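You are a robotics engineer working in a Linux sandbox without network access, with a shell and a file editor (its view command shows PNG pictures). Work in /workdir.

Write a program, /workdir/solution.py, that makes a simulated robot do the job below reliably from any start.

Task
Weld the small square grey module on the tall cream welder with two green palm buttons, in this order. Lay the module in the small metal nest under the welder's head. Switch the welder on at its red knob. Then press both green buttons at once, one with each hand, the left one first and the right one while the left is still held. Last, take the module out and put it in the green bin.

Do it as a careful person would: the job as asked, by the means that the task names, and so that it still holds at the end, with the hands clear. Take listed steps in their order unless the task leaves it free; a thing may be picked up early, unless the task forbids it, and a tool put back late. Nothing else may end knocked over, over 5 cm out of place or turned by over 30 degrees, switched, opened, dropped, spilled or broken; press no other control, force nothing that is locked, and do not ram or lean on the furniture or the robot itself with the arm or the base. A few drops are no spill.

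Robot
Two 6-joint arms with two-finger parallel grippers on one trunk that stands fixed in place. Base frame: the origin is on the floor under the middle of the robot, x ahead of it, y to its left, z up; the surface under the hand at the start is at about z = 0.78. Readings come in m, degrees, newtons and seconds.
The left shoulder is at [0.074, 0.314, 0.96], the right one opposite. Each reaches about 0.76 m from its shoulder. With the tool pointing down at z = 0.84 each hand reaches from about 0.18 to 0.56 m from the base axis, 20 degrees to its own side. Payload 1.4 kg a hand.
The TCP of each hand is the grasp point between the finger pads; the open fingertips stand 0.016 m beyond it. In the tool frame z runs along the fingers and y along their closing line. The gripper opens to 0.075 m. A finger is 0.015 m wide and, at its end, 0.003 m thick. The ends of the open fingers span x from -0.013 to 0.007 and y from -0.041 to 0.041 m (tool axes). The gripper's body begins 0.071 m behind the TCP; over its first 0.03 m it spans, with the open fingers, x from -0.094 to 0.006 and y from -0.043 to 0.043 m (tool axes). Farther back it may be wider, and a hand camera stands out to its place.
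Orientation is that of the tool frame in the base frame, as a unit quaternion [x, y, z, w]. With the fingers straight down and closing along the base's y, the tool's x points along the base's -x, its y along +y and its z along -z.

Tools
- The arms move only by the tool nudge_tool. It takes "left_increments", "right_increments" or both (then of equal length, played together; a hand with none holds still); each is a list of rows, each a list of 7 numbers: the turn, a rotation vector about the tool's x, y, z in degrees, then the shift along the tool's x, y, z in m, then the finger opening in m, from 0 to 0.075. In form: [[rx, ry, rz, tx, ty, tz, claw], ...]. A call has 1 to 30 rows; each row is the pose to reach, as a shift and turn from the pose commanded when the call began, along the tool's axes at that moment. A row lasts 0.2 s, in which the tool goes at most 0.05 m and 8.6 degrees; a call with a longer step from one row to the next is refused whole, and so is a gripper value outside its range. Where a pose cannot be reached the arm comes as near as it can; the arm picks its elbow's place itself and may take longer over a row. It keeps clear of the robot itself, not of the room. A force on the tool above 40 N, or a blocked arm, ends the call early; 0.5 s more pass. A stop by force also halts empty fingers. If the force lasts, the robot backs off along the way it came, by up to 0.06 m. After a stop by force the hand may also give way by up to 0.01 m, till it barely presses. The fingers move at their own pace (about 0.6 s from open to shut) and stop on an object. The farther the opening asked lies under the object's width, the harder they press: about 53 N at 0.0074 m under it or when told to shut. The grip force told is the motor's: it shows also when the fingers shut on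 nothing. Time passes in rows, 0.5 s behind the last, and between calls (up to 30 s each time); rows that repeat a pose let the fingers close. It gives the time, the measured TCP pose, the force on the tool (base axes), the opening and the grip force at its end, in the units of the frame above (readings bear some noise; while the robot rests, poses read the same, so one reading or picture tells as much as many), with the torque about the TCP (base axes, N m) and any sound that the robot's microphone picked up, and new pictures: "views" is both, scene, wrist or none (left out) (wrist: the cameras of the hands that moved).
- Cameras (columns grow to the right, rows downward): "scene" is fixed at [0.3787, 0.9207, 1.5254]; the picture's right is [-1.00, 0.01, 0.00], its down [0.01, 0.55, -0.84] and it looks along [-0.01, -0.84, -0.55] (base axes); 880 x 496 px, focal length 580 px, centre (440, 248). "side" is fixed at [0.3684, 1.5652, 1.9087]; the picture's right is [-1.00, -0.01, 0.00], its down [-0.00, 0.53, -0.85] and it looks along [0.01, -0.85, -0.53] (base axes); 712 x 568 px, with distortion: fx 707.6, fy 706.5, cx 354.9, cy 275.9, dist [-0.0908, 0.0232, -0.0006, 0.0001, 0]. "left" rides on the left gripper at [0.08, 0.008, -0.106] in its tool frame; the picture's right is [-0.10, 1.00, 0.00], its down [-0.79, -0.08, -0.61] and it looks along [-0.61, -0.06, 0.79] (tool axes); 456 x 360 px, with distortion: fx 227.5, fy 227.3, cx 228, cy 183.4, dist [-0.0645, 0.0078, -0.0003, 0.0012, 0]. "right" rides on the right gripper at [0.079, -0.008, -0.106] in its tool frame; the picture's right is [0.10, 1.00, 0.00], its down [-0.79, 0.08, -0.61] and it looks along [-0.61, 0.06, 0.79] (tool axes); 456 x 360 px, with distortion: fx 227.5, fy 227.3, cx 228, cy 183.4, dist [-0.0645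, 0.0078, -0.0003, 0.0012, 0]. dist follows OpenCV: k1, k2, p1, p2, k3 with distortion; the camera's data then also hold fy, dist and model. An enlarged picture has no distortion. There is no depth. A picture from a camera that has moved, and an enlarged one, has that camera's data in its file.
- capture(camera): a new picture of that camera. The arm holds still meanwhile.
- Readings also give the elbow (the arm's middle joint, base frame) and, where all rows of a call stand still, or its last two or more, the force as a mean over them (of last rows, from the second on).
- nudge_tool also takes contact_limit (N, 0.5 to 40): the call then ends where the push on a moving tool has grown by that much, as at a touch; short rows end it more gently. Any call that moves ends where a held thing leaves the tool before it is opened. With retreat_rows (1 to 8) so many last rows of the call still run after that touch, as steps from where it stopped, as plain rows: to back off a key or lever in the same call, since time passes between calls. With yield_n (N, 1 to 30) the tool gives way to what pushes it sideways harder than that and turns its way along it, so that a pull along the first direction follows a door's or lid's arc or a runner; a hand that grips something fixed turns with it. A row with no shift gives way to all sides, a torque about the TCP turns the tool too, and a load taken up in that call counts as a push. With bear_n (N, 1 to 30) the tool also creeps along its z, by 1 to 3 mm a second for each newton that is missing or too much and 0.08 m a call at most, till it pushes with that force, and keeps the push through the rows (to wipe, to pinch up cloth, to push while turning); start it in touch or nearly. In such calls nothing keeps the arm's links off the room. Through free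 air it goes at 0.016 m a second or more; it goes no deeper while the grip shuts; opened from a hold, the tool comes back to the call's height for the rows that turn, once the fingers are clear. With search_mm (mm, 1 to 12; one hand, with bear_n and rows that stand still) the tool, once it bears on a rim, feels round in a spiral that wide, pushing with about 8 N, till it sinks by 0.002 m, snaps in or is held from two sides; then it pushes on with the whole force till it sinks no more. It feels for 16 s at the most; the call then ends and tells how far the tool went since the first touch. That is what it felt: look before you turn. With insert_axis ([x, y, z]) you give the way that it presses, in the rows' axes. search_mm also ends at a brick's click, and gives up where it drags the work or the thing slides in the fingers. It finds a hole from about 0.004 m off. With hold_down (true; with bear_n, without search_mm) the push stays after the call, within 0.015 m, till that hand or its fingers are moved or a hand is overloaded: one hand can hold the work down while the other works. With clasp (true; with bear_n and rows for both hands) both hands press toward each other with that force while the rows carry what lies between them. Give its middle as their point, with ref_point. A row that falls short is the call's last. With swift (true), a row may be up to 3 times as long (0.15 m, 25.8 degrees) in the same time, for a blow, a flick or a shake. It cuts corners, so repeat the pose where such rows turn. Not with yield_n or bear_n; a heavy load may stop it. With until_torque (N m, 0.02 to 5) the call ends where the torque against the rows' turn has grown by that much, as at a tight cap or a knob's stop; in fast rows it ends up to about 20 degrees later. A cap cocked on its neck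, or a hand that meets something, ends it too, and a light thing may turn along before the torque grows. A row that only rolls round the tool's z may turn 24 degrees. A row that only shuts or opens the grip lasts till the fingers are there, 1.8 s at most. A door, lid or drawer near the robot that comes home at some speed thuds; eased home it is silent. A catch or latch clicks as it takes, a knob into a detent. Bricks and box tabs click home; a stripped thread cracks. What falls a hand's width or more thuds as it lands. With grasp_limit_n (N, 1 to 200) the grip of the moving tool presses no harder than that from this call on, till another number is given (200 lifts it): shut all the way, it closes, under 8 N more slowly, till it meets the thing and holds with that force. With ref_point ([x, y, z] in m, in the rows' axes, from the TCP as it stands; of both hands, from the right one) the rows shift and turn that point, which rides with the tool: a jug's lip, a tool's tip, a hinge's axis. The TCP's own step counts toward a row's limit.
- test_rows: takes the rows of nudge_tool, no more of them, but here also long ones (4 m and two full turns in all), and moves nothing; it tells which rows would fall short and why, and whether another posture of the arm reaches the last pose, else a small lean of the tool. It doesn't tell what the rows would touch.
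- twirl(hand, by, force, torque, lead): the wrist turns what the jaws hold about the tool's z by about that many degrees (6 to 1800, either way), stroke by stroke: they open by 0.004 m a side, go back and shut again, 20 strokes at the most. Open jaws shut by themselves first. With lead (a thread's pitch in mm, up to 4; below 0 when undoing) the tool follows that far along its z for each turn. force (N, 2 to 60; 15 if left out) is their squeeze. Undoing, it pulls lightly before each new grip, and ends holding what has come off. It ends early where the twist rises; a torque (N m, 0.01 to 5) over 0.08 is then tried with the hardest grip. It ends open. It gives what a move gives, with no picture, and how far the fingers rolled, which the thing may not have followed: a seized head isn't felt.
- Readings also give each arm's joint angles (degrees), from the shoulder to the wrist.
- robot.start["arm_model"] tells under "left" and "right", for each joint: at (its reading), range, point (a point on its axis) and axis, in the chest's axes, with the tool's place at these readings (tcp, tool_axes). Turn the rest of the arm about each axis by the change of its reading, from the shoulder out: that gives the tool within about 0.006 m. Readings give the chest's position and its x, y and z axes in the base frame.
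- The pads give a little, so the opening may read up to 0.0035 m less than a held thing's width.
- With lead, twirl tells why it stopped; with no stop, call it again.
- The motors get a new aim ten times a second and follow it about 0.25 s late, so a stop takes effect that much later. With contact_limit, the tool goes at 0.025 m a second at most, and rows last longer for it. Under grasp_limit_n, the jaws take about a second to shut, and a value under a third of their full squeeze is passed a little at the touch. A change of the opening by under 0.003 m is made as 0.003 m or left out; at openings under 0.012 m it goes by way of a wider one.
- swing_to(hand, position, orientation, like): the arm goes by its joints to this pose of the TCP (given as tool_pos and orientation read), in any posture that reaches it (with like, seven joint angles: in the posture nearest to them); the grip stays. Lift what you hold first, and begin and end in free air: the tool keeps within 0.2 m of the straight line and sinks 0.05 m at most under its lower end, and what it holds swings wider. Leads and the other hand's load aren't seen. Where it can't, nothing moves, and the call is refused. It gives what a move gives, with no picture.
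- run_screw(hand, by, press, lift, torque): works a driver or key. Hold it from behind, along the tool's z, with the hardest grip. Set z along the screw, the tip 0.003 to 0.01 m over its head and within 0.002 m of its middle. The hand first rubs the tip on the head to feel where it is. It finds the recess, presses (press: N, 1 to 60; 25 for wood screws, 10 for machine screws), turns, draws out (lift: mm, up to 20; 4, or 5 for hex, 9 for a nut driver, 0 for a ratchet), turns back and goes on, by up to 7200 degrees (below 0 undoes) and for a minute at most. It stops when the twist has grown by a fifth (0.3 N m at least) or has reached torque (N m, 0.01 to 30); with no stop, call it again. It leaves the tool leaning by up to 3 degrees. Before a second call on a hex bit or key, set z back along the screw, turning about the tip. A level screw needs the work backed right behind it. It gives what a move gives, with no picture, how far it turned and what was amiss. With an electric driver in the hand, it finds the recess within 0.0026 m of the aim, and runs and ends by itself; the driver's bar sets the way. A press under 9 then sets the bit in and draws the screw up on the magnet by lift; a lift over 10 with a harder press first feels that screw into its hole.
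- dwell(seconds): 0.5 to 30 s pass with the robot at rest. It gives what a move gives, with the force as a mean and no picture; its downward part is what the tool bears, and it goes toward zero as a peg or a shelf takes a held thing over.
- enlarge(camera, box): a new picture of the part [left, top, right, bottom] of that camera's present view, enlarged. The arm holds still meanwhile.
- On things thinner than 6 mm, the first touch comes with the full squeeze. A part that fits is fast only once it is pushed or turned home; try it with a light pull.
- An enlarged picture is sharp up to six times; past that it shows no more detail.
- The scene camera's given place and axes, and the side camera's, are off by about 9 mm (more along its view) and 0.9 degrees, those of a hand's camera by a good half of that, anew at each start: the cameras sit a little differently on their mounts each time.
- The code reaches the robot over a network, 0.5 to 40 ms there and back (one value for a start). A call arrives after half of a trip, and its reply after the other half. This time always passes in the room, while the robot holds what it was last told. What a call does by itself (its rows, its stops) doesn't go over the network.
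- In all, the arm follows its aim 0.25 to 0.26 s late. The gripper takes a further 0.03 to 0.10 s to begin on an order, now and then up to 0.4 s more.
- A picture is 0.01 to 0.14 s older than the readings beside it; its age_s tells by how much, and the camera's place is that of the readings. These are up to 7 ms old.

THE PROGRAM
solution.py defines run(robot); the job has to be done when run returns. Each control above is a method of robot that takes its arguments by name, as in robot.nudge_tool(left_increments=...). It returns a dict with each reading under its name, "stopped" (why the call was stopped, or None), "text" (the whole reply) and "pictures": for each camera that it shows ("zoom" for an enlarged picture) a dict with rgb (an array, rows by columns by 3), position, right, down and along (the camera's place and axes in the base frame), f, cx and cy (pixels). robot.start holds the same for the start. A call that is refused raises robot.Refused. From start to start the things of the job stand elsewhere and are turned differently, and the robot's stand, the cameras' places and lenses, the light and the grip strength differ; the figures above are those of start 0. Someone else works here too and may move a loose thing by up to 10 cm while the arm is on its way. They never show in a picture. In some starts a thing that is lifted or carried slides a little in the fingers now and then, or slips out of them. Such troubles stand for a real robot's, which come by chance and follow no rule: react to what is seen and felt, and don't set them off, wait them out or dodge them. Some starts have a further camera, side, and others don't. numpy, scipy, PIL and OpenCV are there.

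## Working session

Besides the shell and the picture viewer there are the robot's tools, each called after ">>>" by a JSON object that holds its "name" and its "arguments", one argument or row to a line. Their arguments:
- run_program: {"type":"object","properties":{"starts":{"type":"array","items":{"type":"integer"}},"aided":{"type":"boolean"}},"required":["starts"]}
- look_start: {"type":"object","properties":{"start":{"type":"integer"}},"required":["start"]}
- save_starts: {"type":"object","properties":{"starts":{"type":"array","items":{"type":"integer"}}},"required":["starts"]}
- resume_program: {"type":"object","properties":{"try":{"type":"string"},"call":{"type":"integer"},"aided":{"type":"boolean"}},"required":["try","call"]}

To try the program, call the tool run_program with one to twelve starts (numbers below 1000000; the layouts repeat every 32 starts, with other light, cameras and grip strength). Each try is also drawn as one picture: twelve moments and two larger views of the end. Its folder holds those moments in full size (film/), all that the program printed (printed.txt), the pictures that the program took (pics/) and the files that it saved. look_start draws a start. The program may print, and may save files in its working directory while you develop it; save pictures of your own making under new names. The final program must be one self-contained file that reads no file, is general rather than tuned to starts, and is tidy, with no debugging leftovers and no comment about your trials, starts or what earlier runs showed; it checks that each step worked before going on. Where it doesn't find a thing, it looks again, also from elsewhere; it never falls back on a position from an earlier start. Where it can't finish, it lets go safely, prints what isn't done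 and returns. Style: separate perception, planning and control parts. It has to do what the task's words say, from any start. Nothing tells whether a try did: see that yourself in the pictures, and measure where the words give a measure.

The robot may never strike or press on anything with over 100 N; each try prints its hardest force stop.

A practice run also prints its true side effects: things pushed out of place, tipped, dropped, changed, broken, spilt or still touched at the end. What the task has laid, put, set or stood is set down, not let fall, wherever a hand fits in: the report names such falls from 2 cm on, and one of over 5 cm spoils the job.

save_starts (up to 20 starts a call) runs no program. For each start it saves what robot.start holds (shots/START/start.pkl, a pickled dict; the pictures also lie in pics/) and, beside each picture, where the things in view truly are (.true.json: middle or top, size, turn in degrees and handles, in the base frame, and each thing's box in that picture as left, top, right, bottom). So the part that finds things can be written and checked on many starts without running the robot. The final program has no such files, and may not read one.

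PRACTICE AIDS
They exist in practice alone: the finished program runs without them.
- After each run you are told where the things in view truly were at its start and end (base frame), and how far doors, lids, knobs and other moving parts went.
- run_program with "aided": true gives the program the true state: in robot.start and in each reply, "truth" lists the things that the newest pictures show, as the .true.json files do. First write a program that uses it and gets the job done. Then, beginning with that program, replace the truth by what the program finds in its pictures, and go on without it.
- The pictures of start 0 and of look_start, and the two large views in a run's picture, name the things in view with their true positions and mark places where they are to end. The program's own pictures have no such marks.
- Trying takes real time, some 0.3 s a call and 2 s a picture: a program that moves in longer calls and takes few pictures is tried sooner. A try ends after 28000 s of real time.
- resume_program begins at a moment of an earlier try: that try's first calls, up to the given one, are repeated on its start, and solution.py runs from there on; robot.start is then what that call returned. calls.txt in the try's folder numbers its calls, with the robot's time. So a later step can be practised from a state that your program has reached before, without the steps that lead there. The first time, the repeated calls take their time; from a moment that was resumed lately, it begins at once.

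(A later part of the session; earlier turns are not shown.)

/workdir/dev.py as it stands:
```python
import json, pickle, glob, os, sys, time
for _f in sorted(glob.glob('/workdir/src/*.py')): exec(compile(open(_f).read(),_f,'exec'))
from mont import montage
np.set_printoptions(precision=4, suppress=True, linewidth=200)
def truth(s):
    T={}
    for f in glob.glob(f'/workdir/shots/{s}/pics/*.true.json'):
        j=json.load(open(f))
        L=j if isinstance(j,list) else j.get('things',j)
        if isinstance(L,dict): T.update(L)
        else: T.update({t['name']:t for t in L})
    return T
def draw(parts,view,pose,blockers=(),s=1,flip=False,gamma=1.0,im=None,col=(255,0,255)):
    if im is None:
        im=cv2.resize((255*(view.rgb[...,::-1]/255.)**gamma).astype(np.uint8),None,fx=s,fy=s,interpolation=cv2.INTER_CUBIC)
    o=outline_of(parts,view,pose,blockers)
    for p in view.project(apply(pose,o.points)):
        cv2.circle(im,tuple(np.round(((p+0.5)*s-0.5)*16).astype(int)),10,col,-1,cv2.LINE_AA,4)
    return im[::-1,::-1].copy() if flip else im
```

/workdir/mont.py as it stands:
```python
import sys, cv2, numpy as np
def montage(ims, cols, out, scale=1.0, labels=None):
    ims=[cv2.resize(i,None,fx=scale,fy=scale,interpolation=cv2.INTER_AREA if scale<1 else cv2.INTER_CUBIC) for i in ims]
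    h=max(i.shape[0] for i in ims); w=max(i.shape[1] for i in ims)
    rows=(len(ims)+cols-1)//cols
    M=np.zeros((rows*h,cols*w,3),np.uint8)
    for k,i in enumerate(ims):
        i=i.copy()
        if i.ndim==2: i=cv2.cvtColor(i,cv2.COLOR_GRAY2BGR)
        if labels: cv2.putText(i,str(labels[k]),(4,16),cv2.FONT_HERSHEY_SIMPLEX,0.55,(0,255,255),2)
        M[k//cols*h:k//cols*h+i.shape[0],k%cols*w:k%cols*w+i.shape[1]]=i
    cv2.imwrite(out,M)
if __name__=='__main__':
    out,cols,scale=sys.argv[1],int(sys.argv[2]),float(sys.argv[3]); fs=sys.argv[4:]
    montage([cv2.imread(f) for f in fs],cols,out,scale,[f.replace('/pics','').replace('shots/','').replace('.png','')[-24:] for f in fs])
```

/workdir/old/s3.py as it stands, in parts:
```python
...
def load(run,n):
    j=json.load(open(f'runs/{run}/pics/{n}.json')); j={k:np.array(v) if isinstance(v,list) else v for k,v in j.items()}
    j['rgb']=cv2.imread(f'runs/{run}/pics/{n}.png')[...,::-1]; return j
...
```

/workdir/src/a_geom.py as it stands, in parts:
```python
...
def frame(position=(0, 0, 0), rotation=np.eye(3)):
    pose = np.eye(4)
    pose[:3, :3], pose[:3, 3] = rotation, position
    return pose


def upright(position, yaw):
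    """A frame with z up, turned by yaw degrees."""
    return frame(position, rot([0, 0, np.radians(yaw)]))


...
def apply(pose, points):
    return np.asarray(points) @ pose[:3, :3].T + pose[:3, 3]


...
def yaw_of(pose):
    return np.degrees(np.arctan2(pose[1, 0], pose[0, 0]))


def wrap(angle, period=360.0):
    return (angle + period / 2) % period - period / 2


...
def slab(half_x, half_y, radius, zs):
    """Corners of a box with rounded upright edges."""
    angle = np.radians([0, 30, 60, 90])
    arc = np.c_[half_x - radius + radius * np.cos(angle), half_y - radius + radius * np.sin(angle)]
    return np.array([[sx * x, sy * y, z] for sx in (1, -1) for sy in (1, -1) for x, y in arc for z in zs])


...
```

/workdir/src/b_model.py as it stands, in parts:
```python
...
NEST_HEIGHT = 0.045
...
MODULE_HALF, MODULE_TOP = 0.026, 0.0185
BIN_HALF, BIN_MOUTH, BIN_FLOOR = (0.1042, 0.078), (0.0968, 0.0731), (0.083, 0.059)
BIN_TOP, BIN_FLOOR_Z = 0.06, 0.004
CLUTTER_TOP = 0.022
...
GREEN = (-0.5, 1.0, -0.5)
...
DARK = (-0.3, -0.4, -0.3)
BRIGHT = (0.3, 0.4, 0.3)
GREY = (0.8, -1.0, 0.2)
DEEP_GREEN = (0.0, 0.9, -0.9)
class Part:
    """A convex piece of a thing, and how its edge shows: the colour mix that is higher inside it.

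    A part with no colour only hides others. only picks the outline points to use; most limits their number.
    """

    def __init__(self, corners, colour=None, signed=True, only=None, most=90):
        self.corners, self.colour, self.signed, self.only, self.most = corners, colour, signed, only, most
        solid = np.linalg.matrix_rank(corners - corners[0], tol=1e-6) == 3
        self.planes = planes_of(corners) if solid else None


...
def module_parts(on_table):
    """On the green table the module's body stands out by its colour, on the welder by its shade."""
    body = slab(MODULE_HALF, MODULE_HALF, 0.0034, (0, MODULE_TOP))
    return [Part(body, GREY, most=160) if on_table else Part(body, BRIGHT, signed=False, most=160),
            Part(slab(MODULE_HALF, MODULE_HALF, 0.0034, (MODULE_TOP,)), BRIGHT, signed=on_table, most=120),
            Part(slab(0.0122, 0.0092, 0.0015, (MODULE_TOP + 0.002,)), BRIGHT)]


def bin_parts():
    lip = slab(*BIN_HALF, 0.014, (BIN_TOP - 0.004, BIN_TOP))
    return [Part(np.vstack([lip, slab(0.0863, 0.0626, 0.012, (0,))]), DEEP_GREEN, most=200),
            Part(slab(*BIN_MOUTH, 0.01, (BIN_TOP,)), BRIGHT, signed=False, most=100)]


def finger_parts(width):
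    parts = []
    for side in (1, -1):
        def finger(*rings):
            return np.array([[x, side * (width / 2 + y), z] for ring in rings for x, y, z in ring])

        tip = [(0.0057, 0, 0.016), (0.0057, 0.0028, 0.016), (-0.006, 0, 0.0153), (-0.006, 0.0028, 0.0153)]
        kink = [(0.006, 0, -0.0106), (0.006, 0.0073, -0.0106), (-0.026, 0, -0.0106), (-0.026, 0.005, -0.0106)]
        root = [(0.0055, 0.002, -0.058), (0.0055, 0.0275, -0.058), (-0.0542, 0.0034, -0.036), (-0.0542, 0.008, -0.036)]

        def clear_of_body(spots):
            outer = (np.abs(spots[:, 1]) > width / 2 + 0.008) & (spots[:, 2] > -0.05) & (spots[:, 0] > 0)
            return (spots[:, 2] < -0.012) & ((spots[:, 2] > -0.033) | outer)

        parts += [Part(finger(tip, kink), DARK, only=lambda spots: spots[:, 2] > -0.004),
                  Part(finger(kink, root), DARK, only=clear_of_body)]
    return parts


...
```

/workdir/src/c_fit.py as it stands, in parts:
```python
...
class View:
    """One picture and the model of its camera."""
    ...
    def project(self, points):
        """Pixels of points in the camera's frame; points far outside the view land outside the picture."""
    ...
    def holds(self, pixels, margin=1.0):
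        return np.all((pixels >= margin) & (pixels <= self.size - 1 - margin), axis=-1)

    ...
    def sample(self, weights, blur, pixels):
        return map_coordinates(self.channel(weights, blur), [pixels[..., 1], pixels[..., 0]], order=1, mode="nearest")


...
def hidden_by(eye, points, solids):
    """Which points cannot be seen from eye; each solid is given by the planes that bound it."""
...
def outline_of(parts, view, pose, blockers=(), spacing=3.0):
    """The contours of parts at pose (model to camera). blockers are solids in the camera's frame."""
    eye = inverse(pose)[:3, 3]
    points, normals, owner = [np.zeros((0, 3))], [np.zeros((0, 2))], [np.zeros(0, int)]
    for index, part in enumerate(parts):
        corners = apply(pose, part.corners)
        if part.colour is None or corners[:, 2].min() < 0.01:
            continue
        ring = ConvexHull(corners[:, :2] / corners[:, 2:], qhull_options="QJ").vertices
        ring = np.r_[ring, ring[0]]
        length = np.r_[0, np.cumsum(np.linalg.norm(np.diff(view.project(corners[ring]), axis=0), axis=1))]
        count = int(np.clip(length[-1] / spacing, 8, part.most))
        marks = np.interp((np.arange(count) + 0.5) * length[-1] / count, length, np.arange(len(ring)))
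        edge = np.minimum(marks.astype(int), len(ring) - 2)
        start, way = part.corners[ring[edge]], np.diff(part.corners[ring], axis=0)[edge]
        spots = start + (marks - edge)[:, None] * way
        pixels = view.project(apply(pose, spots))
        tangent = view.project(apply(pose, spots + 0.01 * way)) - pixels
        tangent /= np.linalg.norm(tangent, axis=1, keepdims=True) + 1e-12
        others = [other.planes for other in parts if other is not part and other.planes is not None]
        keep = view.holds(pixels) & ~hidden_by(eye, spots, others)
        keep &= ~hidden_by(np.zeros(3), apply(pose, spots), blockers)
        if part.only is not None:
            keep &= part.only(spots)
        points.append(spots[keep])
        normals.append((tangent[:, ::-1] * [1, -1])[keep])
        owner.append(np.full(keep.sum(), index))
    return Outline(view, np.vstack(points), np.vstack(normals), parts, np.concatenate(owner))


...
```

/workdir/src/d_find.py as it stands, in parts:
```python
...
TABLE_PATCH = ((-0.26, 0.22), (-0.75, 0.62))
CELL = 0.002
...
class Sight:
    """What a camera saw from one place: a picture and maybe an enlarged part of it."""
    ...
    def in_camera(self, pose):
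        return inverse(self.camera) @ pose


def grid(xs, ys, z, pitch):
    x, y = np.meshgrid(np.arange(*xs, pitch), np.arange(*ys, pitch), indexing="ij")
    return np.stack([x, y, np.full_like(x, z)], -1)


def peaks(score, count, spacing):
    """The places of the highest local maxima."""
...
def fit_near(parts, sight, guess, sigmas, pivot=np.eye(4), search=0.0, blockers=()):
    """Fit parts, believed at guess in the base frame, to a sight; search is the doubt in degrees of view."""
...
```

>>> {"name": "run_program", "arguments": {
  "starts": [3,8,10,17,23,29],
  "aided": true
}}

```text
start 3: the program ran to its end; ended at 26 s after 30 calls; force stops 0; side effects: none; picture: runs/013_start3/film.png
truly, at the start (base frame, m): switch module middle [0.519, 0.21, 0.79], turned 82.0 degrees; ultrasonic welder nest top [0.64, 0.05, 0.825], turned -90.0 degrees; ultrasonic welder power switch middle [0.589, 0.05, 1.07], turned to -0.0 degrees (shut 0.0, open 90.0); ultrasonic welder left palm button middle [0.59, 0.165, 0.822], slid to -0.0 (shut 0.0, open 0.004); ultrasonic welder right palm button middle [0.59, -0.065, 0.822], slid to -0.0 (shut 0.0, open 0.004); parts bin middle [0.588, -0.254, 0.81], turned 127.0 degrees; insulating tape middle [0.54, 0.301, 0.789], turned 0.0 degrees; ultrasonic welder tool middle [0.64, 0.05, 0.91], slid to -0.0 (shut 0.0, open 0.012); ultrasonic welder ram middle [0.64, 0.05, 1.008], slid to -0.0 (shut 0.0, open 0.06); cross screwdriver middle [0.6, -0.68, 0.795], turned 15.0 degrees
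truly, at the end (base frame, m): switch module middle [0.519, 0.21, 0.79], turned 82.0 degrees; ultrasonic welder nest top [0.64, 0.05, 0.825], turned -90.0 degrees; ultrasonic welder power switch middle [0.589, 0.05, 1.07], turned to -0.0 degrees (shut 0.0, open 90.0); ultrasonic welder left palm button middle [0.59, 0.165, 0.822], slid to -0.0 (shut 0.0, open 0.004); ultrasonic welder right palm button middle [0.59, -0.065, 0.822], slid to -0.0 (shut 0.0, open 0.004); parts bin middle [0.588, -0.254, 0.81], turned 127.0 degrees; insulating tape middle [0.54, 0.301, 0.789], turned 0.0 degrees; ultrasonic welder ram middle [0.64, 0.05, 1.008], slid to -0.0 (shut 0.0, open 0.06); ultrasonic welder tool middle [0.64, 0.05, 0.91], slid to -0.0 (shut 0.0, open 0.012)
truly, parts that move: ultrasonic welder power switch turns from 0 (shut) to 90 (open) degrees: -0 at the start, -0 to -0 on the way, -0 at the end; ultrasonic welder left palm button slides from 0 (shut) to 4 (open) mm: -0 at the start, -0 to -0 on the way, -0 at the end; ultrasonic welder right palm button slides from 0 (shut) to 4 (open) mm: -0 at the start, -0 to -0 on the way, -0 at the end; ultrasonic welder tool slides from 0 (shut) to 12 (open) mm: -0 at the start, -0 to -0 on the way, -0 at the end; ultrasonic welder ram slides from 0 (shut) to 60 (open) mm: -0 at the start, -0 to -0 on the way, -0 at the end
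mount left 0.97 [-2.9  4.8 12.5]
W err [-8.8  6.2  0. ] 0.3464661714595567
left 0.75 0.83 [ 1.   1.9  1.2  0.1  0.1 -0. ] [-11.8   0.9  10.3  -0.3  -3.    0.6]
mount right 0.79 [ 7.4  2.1 -4.1]
right 0.79 0.85 [ 2.3 -2.9  2.9  0.1 -0.2 -0.2] [ -6.   -1.9 -10.3   2.    3.9  -2.2]

start 8: the program ran to its end; ended at 28 s after 30 calls; force stops 0; side effects: none; picture: runs/013_start8/film.png
truly, at the start (base frame, m): switch module middle [0.607, 0.337, 0.79], turned -166.0 degrees; ultrasonic welder nest top [0.64, 0.1, 0.825], turned -90.0 degrees; ultrasonic welder power switch middle [0.589, 0.1, 1.07], turned to -0.0 degrees (shut 0.0, open 90.0); ultrasonic welder left palm button middle [0.59, 0.215, 0.822], slid to -0.0 (shut 0.0, open 0.004); ultrasonic welder right palm button middle [0.59, -0.015, 0.822], slid to -0.0 (shut 0.0, open 0.004); parts bin middle [0.75, -0.2, 0.81], turned 0.0 degrees; cross screwdriver middle [0.6, -0.63, 0.795], turned 15.0 degrees; insulating tape middle [0.71, 0.46, 0.789], turned 0.0 degrees
truly, at the end (base frame, m): switch module middle [0.607, 0.337, 0.79], turned -166.0 degrees; ultrasonic welder nest top [0.64, 0.1, 0.825], turned -90.0 degrees; ultrasonic welder power switch middle [0.589, 0.1, 1.07], turned to -0.0 degrees (shut 0.0, open 90.0); ultrasonic welder left palm button middle [0.59, 0.215, 0.822], slid to -0.0 (shut 0.0, open 0.004); ultrasonic welder right palm button middle [0.59, -0.015, 0.822], slid to -0.0 (shut 0.0, open 0.004); parts bin middle [0.75, -0.2, 0.81], turned 0.0 degrees; ultrasonic welder ram middle [0.64, 0.1, 1.008], slid to -0.0 (shut 0.0, open 0.06); ultrasonic welder tool middle [0.64, 0.1, 0.91], slid to -0.0 (shut 0.0, open 0.012); cross screwdriver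 middle [0.6, -0.63, 0.795], turned 15.0 degrees
truly, parts that move: ultrasonic welder power switch turns from 0 (shut) to 90 (open) degrees: -0 at the start, -0 to -0 on the way, -0 at the end; ultrasonic welder left palm button slides from 0 (shut) to 4 (open) mm: -0 at the start, -0 to -0 on the way, -0 at the end; ultrasonic welder right palm button slides from 0 (shut) to 4 (open) mm: -0 at the start, -0 to -0 on the way, -0 at the end; ultrasonic welder tool slides from 0 (shut) to 12 (open) mm: -0 at the start, -0 to -0 on the way, -0 at the end; ultrasonic welder ram slides from 0 (shut) to 60 (open) mm: -0 at the start, -0 to -0 on the way, -0 at the end
mount left 0.99 [-4.2 -4.7  9.5]
W err [ 8.6 -7.1  0. ] -0.8361531711009966
left 0.76 0.86 [-0.4 -0.6  2.4 -0.  -0.4 -0.5] [ 8.8 -3.5 -7.   0.2  3.  -1.8]
mount right 0.97 [2.4 4.3 0. ]
right 0.81 0.88 [-0.6  1.4  1.2  0.2  0.1  0.3] [ 9.6 -8.2 -3.5  2.1  0.3 -1.8]

start 10: the program ran to its end; ended at 27 s after 30 calls; force stops 0; side effects: none; picture: runs/013_start10/film.png
truly, at the start (base frame, m): switch module middle [0.693, 0.307, 0.79], turned -179.0 degrees; ultrasonic welder nest top [0.69, 0.0, 0.825], turned -90.0 degrees; ultrasonic welder power switch middle [0.639, 0.0, 1.07], turned to -0.0 degrees (shut 0.0, open 90.0); ultrasonic welder left palm button middle [0.64, 0.115, 0.822], slid to -0.0 (shut 0.0, open 0.004); ultrasonic welder right palm button middle [0.64, -0.115, 0.822], slid to -0.0 (shut 0.0, open 0.004); parts bin middle [0.606, -0.244, 0.81], turned -37.0 degrees; insulating tape middle [0.59, 0.431, 0.789], turned 0.0 degrees; ultrasonic welder tool middle [0.69, 0.0, 0.91], slid to -0.0 (shut 0.0, open 0.012); ultrasonic welder ram middle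 [0.69, 0.0, 1.008], slid to -0.0 (shut 0.0, open 0.06)
truly, at the end (base frame, m): switch module middle [0.693, 0.307, 0.79], turned -179.0 degrees; ultrasonic welder nest top [0.69, 0.0, 0.825], turned -90.0 degrees; ultrasonic welder power switch middle [0.639, 0.0, 1.07], turned to -0.0 degrees (shut 0.0, open 90.0); ultrasonic welder left palm button middle [0.64, 0.115, 0.822], slid to -0.0 (shut 0.0, open 0.004); ultrasonic welder right palm button middle [0.64, -0.115, 0.822], slid to -0.0 (shut 0.0, open 0.004); parts bin middle [0.606, -0.244, 0.81], turned -37.0 degrees; insulating tape middle [0.59, 0.431, 0.789], turned 0.0 degrees
truly, parts that move: ultrasonic welder power switch turns from 0 (shut) to 90 (open) degrees: -0 at the start, -0 to -0 on the way, -0 at the end; ultrasonic welder left palm button slides from 0 (shut) to 4 (open) mm: -0 at the start, -0 to -0 on the way, -0 at the end; ultrasonic welder right palm button slides from 0 (shut) to 4 (open) mm: -0 at the start, -0 to -0 on the way, -0 at the end; ultrasonic welder tool slides from 0 (shut) to 12 (open) mm: -0 at the start, -0 to -0 on the way, -0 at the end; ultrasonic welder ram slides from 0 (shut) to 60 (open) mm: -0 at the start, -0 to -0 on the way, -0 at the end
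mount left 1.0 [0.8 0.5 5.7]
W err [ 3.7 -6.2  0. ] 1.3086214188051732
left 0.8 0.81 [-0.3 -1.3  1.2 -0.   0.2 -0.1] [ 5.1 -4.3 -1.8 -1.2  1.6  2.4]
mount right 0.95 [ 0.9 -3.9 -4.2]
right 0.75 0.86 [ 0.9 -0.5  1.2 -0.  -0.1  0.1] [ 1.9 -7.3 -1.8 -0.1  1.   3.3]

start 17: the program ran to its end; ended at 26 s after 30 calls; force stops 0; side effects: none; picture: runs/013_start17/film.png
truly, at the start (base frame, m): switch module middle [0.495, -0.012, 0.79], turned 84.0 degrees; ultrasonic welder nest top [0.64, 0.0, 0.825], turned -90.0 degrees; ultrasonic welder power switch middle [0.589, 0.0, 1.07], turned to -0.0 degrees (shut 0.0, open 90.0); ultrasonic welder left palm button middle [0.59, 0.115, 0.822], slid to -0.0 (shut 0.0, open 0.004); ultrasonic welder right palm button middle [0.59, -0.115, 0.822], slid to -0.0 (shut 0.0, open 0.004); parts bin middle [0.608, -0.512, 0.81], turned 16.0 degrees; insulating tape middle [0.54, 0.232, 0.789], turned 0.0 degrees; ultrasonic welder tool middle [0.64, 0.0, 0.91], slid to -0.0 (shut 0.0, open 0.012); ultrasonic welder ram middle [0.64, 0.0, 1.008], slid to -0.0 (shut 0.0, open 0.06)
truly, at the end (base frame, m): switch module middle [0.495, -0.012, 0.79], turned 84.0 degrees; ultrasonic welder nest top [0.64, 0.0, 0.825], turned -90.0 degrees; ultrasonic welder power switch middle [0.589, 0.0, 1.07], turned to -0.0 degrees (shut 0.0, open 90.0); ultrasonic welder left palm button middle [0.59, 0.115, 0.822], slid to -0.0 (shut 0.0, open 0.004); ultrasonic welder right palm button middle [0.59, -0.115, 0.822], slid to -0.0 (shut 0.0, open 0.004); parts bin middle [0.608, -0.512, 0.81], turned 16.0 degrees; insulating tape middle [0.54, 0.232, 0.789], turned 0.0 degrees
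truly, parts that move: ultrasonic welder power switch turns from 0 (shut) to 90 (open) degrees: -0 at the start, -0 to -0 on the way, -0 at the end; ultrasonic welder left palm button slides from 0 (shut) to 4 (open) mm: -0 at the start, -0 to -0 on the way, -0 at the end; ultrasonic welder right palm button slides from 0 (shut) to 4 (open) mm: -0 at the start, -0 to -0 on the way, -0 at the end; ultrasonic welder tool slides from 0 (shut) to 12 (open) mm: -0 at the start, -0 to -0 on the way, -0 at the end; ultrasonic welder ram slides from 0 (shut) to 60 (open) mm: -0 at the start, -0 to -0 on the way, -0 at the end
mount left 0.97 [1.4 5.1 9. ]
W err [4.1 4.4 0. ] 0.4876412550706864
left 0.77 0.82 [ 1.2 -0.5  0.3 -0.   0.  -0.2] [ 3.2  6.1  0.6  1.4  0.6 -0.6]
mount right 0.88 [8.7 0.4 4. ]
right 0.74 0.79 [ 1.2 -1.4  0.8  0.1  0.   0. ] [ 4.8  2.6 -1.3  2.1  1.2  0.4]

start 23: the program ran to its end; ended at 30 s after 30 calls; force stops 0; side effects: none; picture: runs/013_start23/film.png
truly, at the start (base frame, m): switch module middle [0.486, 0.348, 0.79], turned 179.0 degrees; ultrasonic welder nest top [0.64, 0.25, 0.825], turned -90.0 degrees; ultrasonic welder power switch middle [0.589, 0.25, 1.07], turned to -0.0 degrees (shut 0.0, open 90.0); ultrasonic welder left palm button middle [0.59, 0.365, 0.822], slid to -0.0 (shut 0.0, open 0.004); ultrasonic welder right palm button middle [0.59, 0.135, 0.822], slid to -0.0 (shut 0.0, open 0.004); parts bin middle [0.556, -0.278, 0.81], turned 28.0 degrees; insulating tape middle [0.54, 0.439, 0.789], turned 0.0 degrees; ultrasonic welder tool middle [0.64, 0.25, 0.91], slid to -0.0 (shut 0.0, open 0.012); ultrasonic welder ram middle [0.64, 0.25, 1.008], slid to -0.0 (shut 0.0, open 0.06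); cross screwdriver middle [0.6, -0.48, 0.795], turned 15.0 degrees; screw station power switch middle [0.597, -0.535, 0.825], turned to -0.0 degrees (shut 0.0, open 90.0)
truly, at the end (base frame, m): switch module middle [0.486, 0.348, 0.79], turned 179.0 degrees; ultrasonic welder nest top [0.64, 0.25, 0.825], turned -90.0 degrees; ultrasonic welder power switch middle [0.589, 0.25, 1.07], turned to -0.0 degrees (shut 0.0, open 90.0); ultrasonic welder left palm button middle [0.59, 0.365, 0.822], slid to -0.0 (shut 0.0, open 0.004); ultrasonic welder right palm button middle [0.59, 0.135, 0.822], slid to -0.0 (shut 0.0, open 0.004); parts bin middle [0.556, -0.278, 0.81], turned 28.0 degrees; insulating tape middle [0.54, 0.439, 0.789], turned 0.0 degrees; ultrasonic welder ram middle [0.64, 0.25, 1.008], slid to -0.0 (shut 0.0, open 0.06); ultrasonic welder tool middle [0.64, 0.25, 0.91], slid to -0.0 (shut 0.0, open 0.012); cross screwdriver middle [0.6, -0.48, 0.795], turned 15.0 degrees; screw station power switch middle [0.597, -0.535, 0.825], turned to -0.0 degrees (shut 0.0, open 90.0)
truly, parts that move: ultrasonic welder power switch turns from 0 (shut) to 90 (open) degrees: -0 at the start, -0 to -0 on the way, -0 at the end; ultrasonic welder left palm button slides from 0 (shut) to 4 (open) mm: -0 at the start, -0 to -0 on the way, -0 at the end; ultrasonic welder right palm button slides from 0 (shut) to 4 (open) mm: -0 at the start, -0 to -0 on the way, -0 at the end; ultrasonic welder tool slides from 0 (shut) to 12 (open) mm: -0 at the start, -0 to -0 on the way, -0 at the end; ultrasonic welder ram slides from 0 (shut) to 60 (open) mm: -0 at the start, -0 to -0 on the way, -0 at the end; screw station power switch turns from 0 (shut) to 90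 (open) degrees: -0 at the start, -0 to -0 on the way, -0 at the end
mount left 0.94 [ 7.7 -0.5 -0. ]
W err [-7.4  4.4  0. ] -0.0748607705585218
left 0.75 0.84 [ 0.4 -0.6  0.2  0.2  0.2 -0.2] [-8.5  7.3  8.   0.8 -2.6 -1. ]
mount right 0.76 [-4.2 -2.5  3.5]
right 0.76 0.72 [0.3 0.9 0.8 0.2 0.1 0.2] [-1.  -1.7 -6.3 -0.4  2.6  1.4]

start 29: the program ran to its end; ended at 27 s after 30 calls; force stops 0; side effects: none; picture: runs/013_start29/film.png
truly, at the start (base frame, m): switch module middle [0.638, 0.244, 0.79], turned -31.0 degrees; ultrasonic welder nest top [0.69, 0.05, 0.825], turned -90.0 degrees; ultrasonic welder power switch middle [0.639, 0.05, 1.07], turned to -0.0 degrees (shut 0.0, open 90.0); ultrasonic welder left palm button middle [0.64, 0.165, 0.822], slid to -0.0 (shut 0.0, open 0.004); ultrasonic welder right palm button middle [0.64, -0.065, 0.822], slid to -0.0 (shut 0.0, open 0.004); parts bin middle [0.655, -0.267, 0.81], turned -75.0 degrees; insulating tape middle [0.72, 0.41, 0.789], turned 0.0 degrees; ultrasonic welder tool middle [0.69, 0.05, 0.91], slid to -0.0 (shut 0.0, open 0.012); ultrasonic welder ram middle [0.69, 0.05, 1.008], slid to -0.0 (shut 0.0, open 0.06)
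truly, at the end (base frame, m): switch module middle [0.638, 0.244, 0.79], turned -31.0 degrees; ultrasonic welder nest top [0.69, 0.05, 0.825], turned -90.0 degrees; ultrasonic welder power switch middle [0.639, 0.05, 1.07], turned to -0.0 degrees (shut 0.0, open 90.0); ultrasonic welder left palm button middle [0.64, 0.165, 0.822], slid to -0.0 (shut 0.0, open 0.004); ultrasonic welder right palm button middle [0.64, -0.065, 0.822], slid to -0.0 (shut 0.0, open 0.004); parts bin middle [0.655, -0.267, 0.81], turned -75.0 degrees; insulating tape middle [0.72, 0.41, 0.789], turned 0.0 degrees
truly, parts that move: ultrasonic welder power switch turns from 0 (shut) to 90 (open) degrees: -0 at the start, -0 to -0 on the way, -0 at the end; ultrasonic welder left palm button slides from 0 (shut) to 4 (open) mm: -0 at the start, -0 to -0 on the way, -0 at the end; ultrasonic welder right palm button slides from 0 (shut) to 4 (open) mm: -0 at the start, -0 to -0 on the way, -0 at the end; ultrasonic welder tool slides from 0 (shut) to 12 (open) mm: -0 at the start, -0 to -0 on the way, -0 at the end; ultrasonic welder ram slides from 0 (shut) to 60 (open) mm: -0 at the start, -0 to -0 on the way, -0 at the end
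mount left 0.95 [-8.6 -0.7  9. ]
W err [-8.  10.5  0. ] 2.466462991512955
left 0.76 0.8 [ 0.4  2.1  1.4 -0.1 -0.   0. ] [-10.5   6.6   9.6   0.4  -3.3   2.8]
mount right 0.79 [-2.4 -2.4  4. ]
right 0.72 0.77 [ 2.8 -1.5  1.2  0.2  0.1 -0.2] [-6.   8.1 -2.5  0.2  2.1 -3.1]
```

```bash
cd /workdir && cat >> dev.py <<'EOF'
def mkview(d):
    v=View.__new__(View); v.__dict__.update(d); return v
def survey(pattern='runs/01[23]_start*/log.pkl'):
    for f in sorted(glob.glob(pattern)):
        T,log=pickle.load(open(f,'rb'))
        for tag,side,views,cam,bl,fit,W,pose,read in log:
            yield f.split('/')[1],T,tag,side,Sight([mkview(d) for d in views],cam,bl),fit,W
EOF
python3 - <<'EOF'
from dev import *
ims=[s.views[0].rgb[::-1,::-1,::-1].copy()[100:] for r,T,tag,side,s,fit,W in survey() if tag=='table']
montage(ims,4,'tmp/a.png',0.9)
EOF
```

```text
(no output)
```

View /workdir/tmp/a.png

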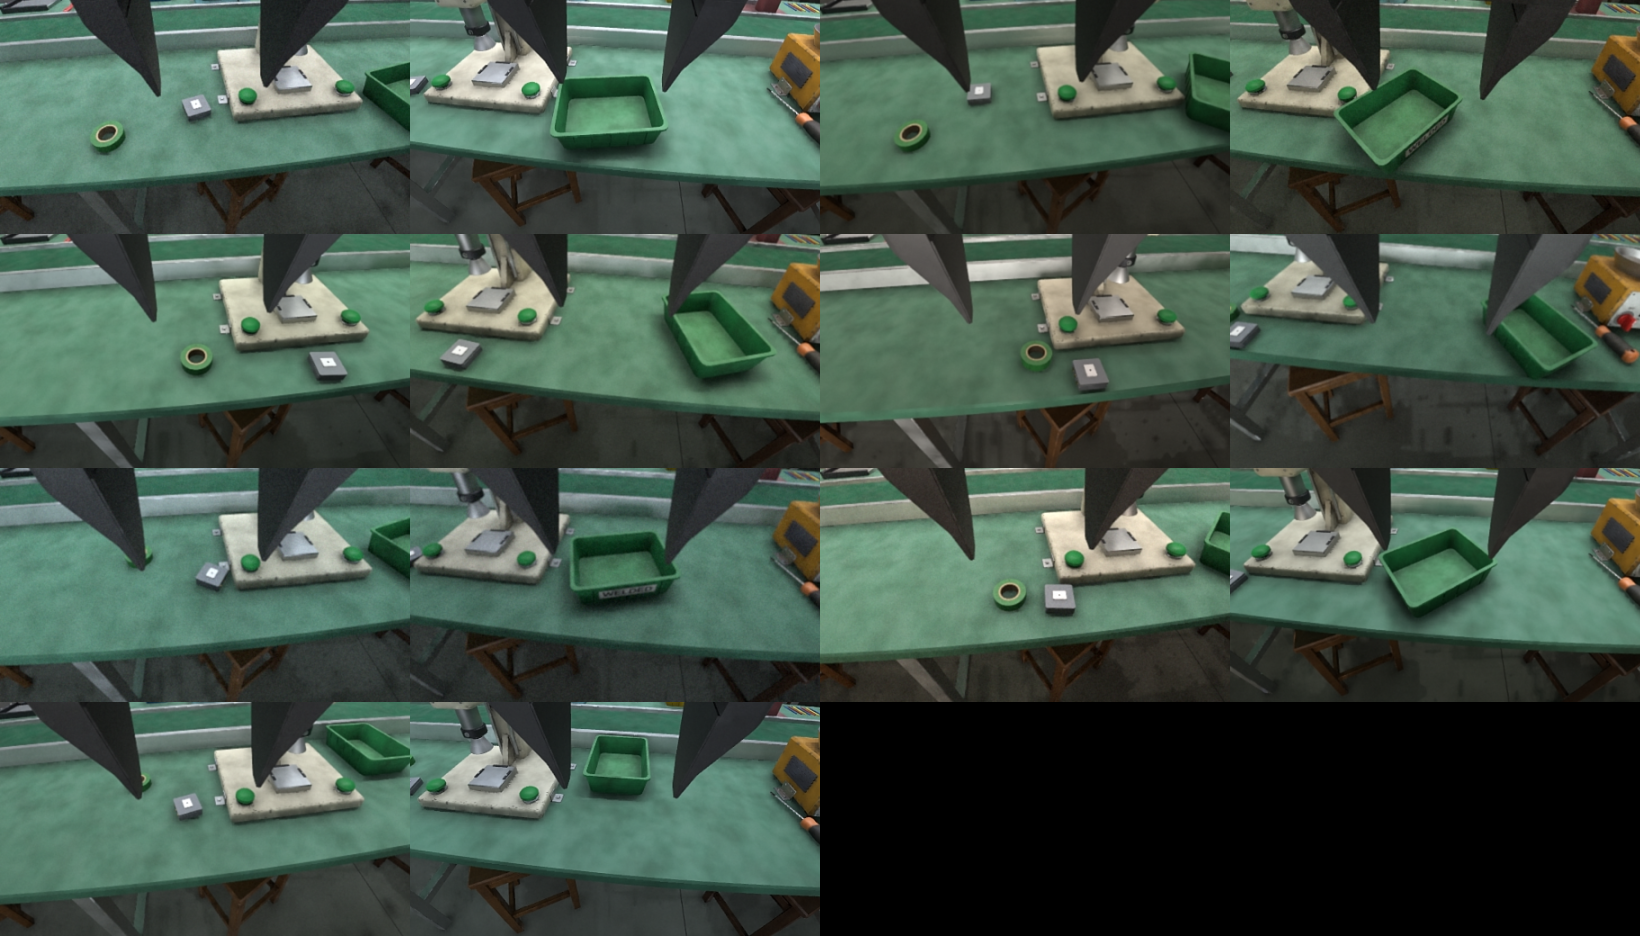

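```bash
cd /workdir && cat >> src/d_find.py <<'EOF'


class TopView:
    """A sight laid onto a level plane, on a grid in the welder's frame."""

    def __init__(self, sight, welder, height):
        self.view, self.welder = sight.views[0], welder
        self.cells = grid(*TABLE_PATCH, height - NEST_HEIGHT, CELL)
        points = apply(sight.in_camera(welder), self.cells)
        self.pixels = self.view.project(points)
        self.seen = self.view.holds(self.pixels)
        self.seen[self.seen] = ~hidden_by(np.zeros(3), points[self.seen], [planes - [0, 0, 0, 0.002] for planes in sight.blockers])
        self.worktop = self.seen & (np.abs(self.cells[..., 0] + 0.07) < 0.09)

    def shade(self, colour):
        """A colour mix in each cell, less what is usual on the table."""
        values = self.view.sample(colour, 0.8, self.pixels)
        return np.where(self.seen, values - np.median(values[self.worktop]), 0).astype(np.float32)

    def place(self, cell, height):
        return apply(self.welder, [*self.cells[cell][:2], height - NEST_HEIGHT])


def spot_module(sight, welder, height):
    """Likely places of a module that lies at this height over the table: a white label with grey all round."""
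    top = TopView(sight, welder, height + MODULE_TOP)
    bright, grey = top.shade(BRIGHT), top.shade(GREY)
    angles = np.radians(np.arange(0, 360, 45))
    ring = np.rint(0.0195 / CELL * np.c_[np.cos(angles), np.sin(angles)]).astype(int)
    rim_bright, rim_grey = (np.array([np.roll(cv2.blur(shade, (3, 3)), step, (0, 1)) for step in ring])
                            for shade in (bright, grey))
    score = np.minimum(cv2.blur(bright, (7, 7)) - np.sort(rim_bright, axis=0)[-2], 2 * np.sort(rim_grey, axis=0)[1])
    return [top.place(cell, height) for cell in peaks(score - 0.15, 3, 25)]


def spot_bin(sight, welder):
    """Likely places of the bin: large patches of a deeper green than the table's."""
    top = TopView(sight, welder, 0.6 * BIN_TOP)
    green = (top.shade(DEEP_GREEN) > 0.2) & (top.shade(GREEN) > 0.1)
    score = cv2.GaussianBlur(green.astype(np.float32), (0, 0), 0.05 / CELL)
    return [top.place(cell, 0) for cell in peaks(score - 0.3, 2, 60)]


def fit_lying(parts, sight, guesses, search=0.0, blockers=()):
    """The best fit of a thing that stands on a level surface, starting from each of the guesses."""
    sigmas = np.array([0.02, 0.02, 0.004, 0.02, 0.02, 0.3])
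    fits = [fit_near(parts, sight, guess, sigmas, search=search, blockers=blockers) for guess in guesses]
    return max(fits, key=lambda fit: fit.support * min(fit.count, 60))


def map_table(sight, welder):
    """The table's front edge, as an x of the welder's frame, and the points behind it that aren't bare table."""
    top = TopView(sight, welder, 0.5 * CLUTTER_TOP)
    tint = np.hypot(cv2.blur(top.shade(GREY), (3, 3)), cv2.blur(top.shade(DEEP_GREEN), (3, 3)))
    odd = (tint > 0.17) | (np.abs(top.shade(BRIGHT)) > 0.7)
    return top, tint, odd
EOF
cat > t2.py <<'EOF'
from dev import *
ims=[];im2=[]
for r,T,tag,side,s,fit,W in survey():
    if tag!='table': continue
    n=np.array(T['ultrasonic welder nest']['top']); t=time.time()
    if side=='left':
        c=spot_module(s,W,0); tr=T['switch module']; parts=module_parts(True)
        f=[fit_lying(parts,s,[upright(p,y) for y in range(0,180,30)]) for p in c]
    else:
        c=spot_bin(s,W); tr=T['parts bin']; parts=bin_parts()
        f=[fit_lying(parts,s,[upright(p,y) for y in range(0,180,20)],4) for p in c]
    rel=np.array(tr['centre'])-n
    print(r,side,[(((p-W[:3,3]-rel)[:2]*1e3).round().tolist(),((x.pose[:3,3]-W[:3,3]-rel)[:2]*1e3).round().tolist(),round(float(wrap(yaw_of(x.pose)-tr['yaw'],180))),round(x.support,2)) for p,x in zip(c,f)],round(time.time()-t,1))
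    top,tint,odd=map_table(s,W)
    im=np.dstack([np.clip(tint*600,0,255)]*3).astype(np.uint8); im[odd,2]=255; im[odd,0]//=2; im[~top.seen]=(80,0,0)
    ims.append(im[::-1,::-1])
    if side=='right' and f: im2.append(draw(parts,s.views[0],s.in_camera(f[0].pose),s.blockers,2,True)[200:600])
montage(ims[:8],2,'tmp/a.png'); montage(im2[:4],2,'tmp/b.png',.8)
EOF
python3 t2.py
```

```text
012_start0 left [([-1.0, 7.0], [-5.0, 7.0], 1, 0.91), ([-25.0, -79.0], [-21.0, -75.0], -12, 0.21), ([-191.0, -81.0], [-197.0, -85.0], 76, 0.19)] 0.5
012_start0 right [([61.0, -6.0], [15.0, 22.0], -90, 0.38)] 0.7
013_start10 left [([-5.0, -7.0], [-6.0, 2.0], 0, 0.9), ([-71.0, -173.0], [-77.0, -177.0], 88, 0.29), ([-239.0, -167.0], [-242.0, -168.0], 88, 0.14)] 0.5
013_start10 right [([66.0, -6.0], [21.0, -2.0], -90, 0.34)] 0.7
013_start17 left [([1.0, 2.0], [-2.0, 4.0], 0, 0.89), ([79.0, 154.0], [77.0, 154.0], 68, 0.21), ([-81.0, 334.0], [-80.0, 334.0], 50, 0.18)] 0.5
013_start17 right [([38.0, -56.0], [-5.0, -0.0], 0, 0.59)] 0.7
013_start23 left [([-4.0, -2.0], [-2.0, 0.0], -1, 0.88), ([-82.0, 48.0], [-87.0, 45.0], -89, 0.14), ([364.0, 224.0], [370.0, 227.0], -1, 0.0)] 0.4
013_start23 right [([10.0, -60.0], [-19.0, -4.0], 1, 0.33)] 0.7
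013_start29 left [([6.0, -4.0], [2.0, -2.0], -3, 0.65), ([-10.0, -60.0], [-13.0, -59.0], -2, 0.2), ([-188.0, 178.0], [-184.0, 178.0], -58, 0.16)] 0.5
013_start29 right [([55.0, 7.0], [-2.0, -8.0], 6, 0.34)] 0.7
013_start3 left [([1.0, -2.0], [-2.0, -4.0], 1, 0.81), ([57.0, -24.0], [49.0, -26.0], 44, 0.26), ([53.0, -304.0], [45.0, -299.0], 10, 0.38)] 0.5
013_start3 right [([64.0, -14.0], [26.0, -9.0], -87, 0.31)] 0.7
013_start8 left [([-3.0, 9.0], [-6.0, 8.0], -1, 0.95), ([-35.0, -87.0], [-37.0, -95.0], -70, 0.25)] 0.4
013_start8 right [([108.0, 2.0], [66.0, 24.0], -88, 0.36), ([-100.0, 2.0], [-43.0, 24.0], -89, 0.38)] 1.2
```

View /workdir/tmp/a.png

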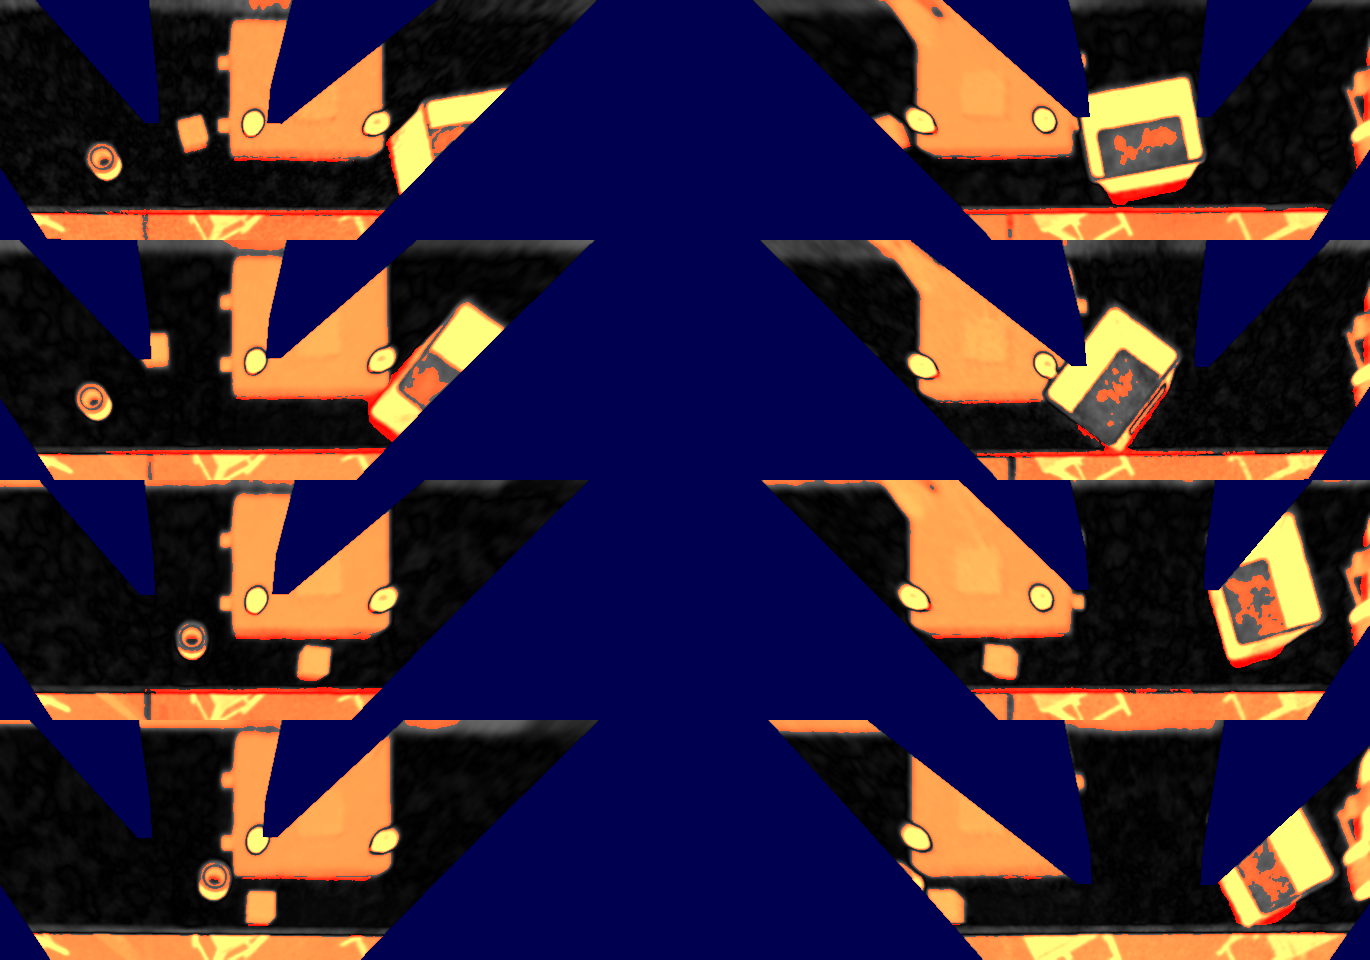

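View /workdir/tmp/b.png

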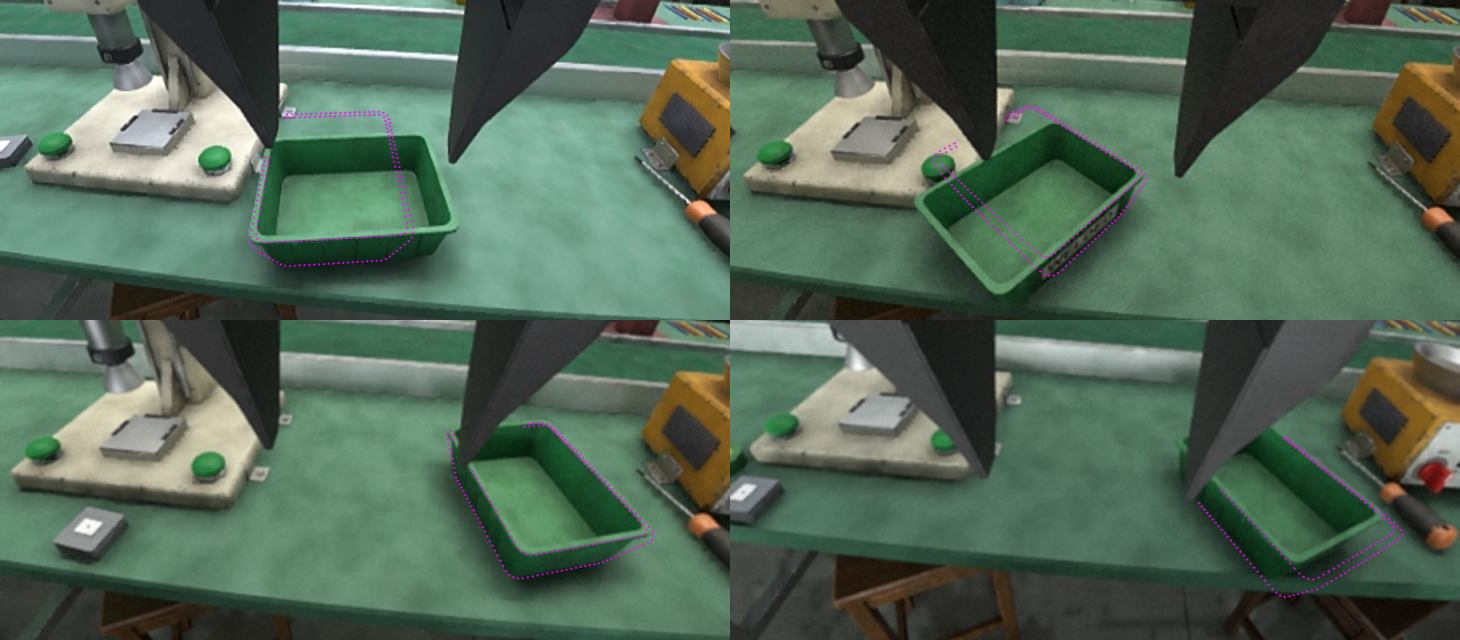

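```bash
cd /workdir && python3 - <<'EOF'
p='src/b_model.py'; s=open(p).read()
s=s.replace('''    A part with no colour only hides others. only picks the outline points to use; most limits their number.
    """

    def __init__(self, corners, colour=None, signed=True, only=None, most=90):
        self.corners, self.colour, self.signed, self.only, self.most = corners, colour, signed, only, most
''','''    A part with no colour only hides others. only picks the outline points to use and most limits their number;
    facing keeps the side of a level outline that is near to the camera (1) or far from it (-1).
    """

    def __init__(self, corners, colour=None, signed=True, only=None, most=90, facing=0):
        self.corners, self.colour, self.signed = corners, colour, signed
        self.only, self.most, self.facing = only, most, facing
''')
i=s.index('def bin_parts'); j=s.index('def finger_parts')
s=s[:i]+'''def bin_parts():
    body = np.vstack([slab(0.099, 0.075, 0.012, (BIN_TOP - 0.004,)), slab(0.0863, 0.0626, 0.012, (0,))])
    return [Part(body, DEEP_GREEN, only=lambda spots: spots[:, 2] < 0.045, most=120),
            Part(slab(*BIN_HALF, 0.014, (BIN_TOP,)), BRIGHT, most=160, facing=1),
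            Part(slab(*BIN_MOUTH, 0.01, (BIN_TOP,)), DARK, most=160, facing=-1)]


'''+s[j:]
open(p,'w').write(s)
p='src/c_fit.py'; s=open(p).read()
s=s.replace('''        tangent /= np.linalg.norm(tangent, axis=1, keepdims=True) + 1e-12
''','''        outward = tangent[:, ::-1] * [1, -1] / (np.linalg.norm(tangent, axis=1, keepdims=True) + 1e-12)
''').replace('''        points.append(spots[keep])
        normals.append((tangent[:, ::-1] * [1, -1])[keep])
''','''        if part.facing:
            downward = view.project(apply(pose, spots - [0, 0, 0.01])) - pixels
            keep &= part.facing * np.sum(downward * outward, axis=1) > 0.15 * np.linalg.norm(downward, axis=1)
        points.append(spots[keep])
        normals.append(outward[keep])
''')
open(p,'w').write(s)
p='src/d_find.py'; s=open(p).read()
s=s.replace("green = (top.shade(DEEP_GREEN) > 0.2) & (top.shade(GREEN) > 0.1)","green = (top.shade(DEEP_GREEN) > 0.08) & (top.shade(GREEN) > 0.05)").replace("peaks(score - 0.3, 2, 60)","peaks(score - 0.4, 2, 60)")
open(p,'w').write(s)
EOF
python3 t2.py | grep right
```

```text
012_start0 right [([7.0, -4.0], [-0.0, -4.0], 1, 0.78)] 0.7
013_start10 right [([8.0, -4.0], [-6.0, -6.0], 0, 0.73)] 0.7
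013_start17 right [([-12.0, -20.0], [1.0, 2.0], 0, 0.78)] 0.7
013_start23 right [([-22.0, -24.0], [5.0, 7.0], 1, 0.76)] 0.7
013_start29 right [([9.0, 9.0], [-6.0, -2.0], 1, 0.79)] 0.7
013_start3 right [([6.0, -6.0], [-4.0, -7.0], 2, 0.79)] 0.7
013_start8 right [([46.0, 0.0], [-3.0, -2.0], 1, 0.68)] 0.6
```

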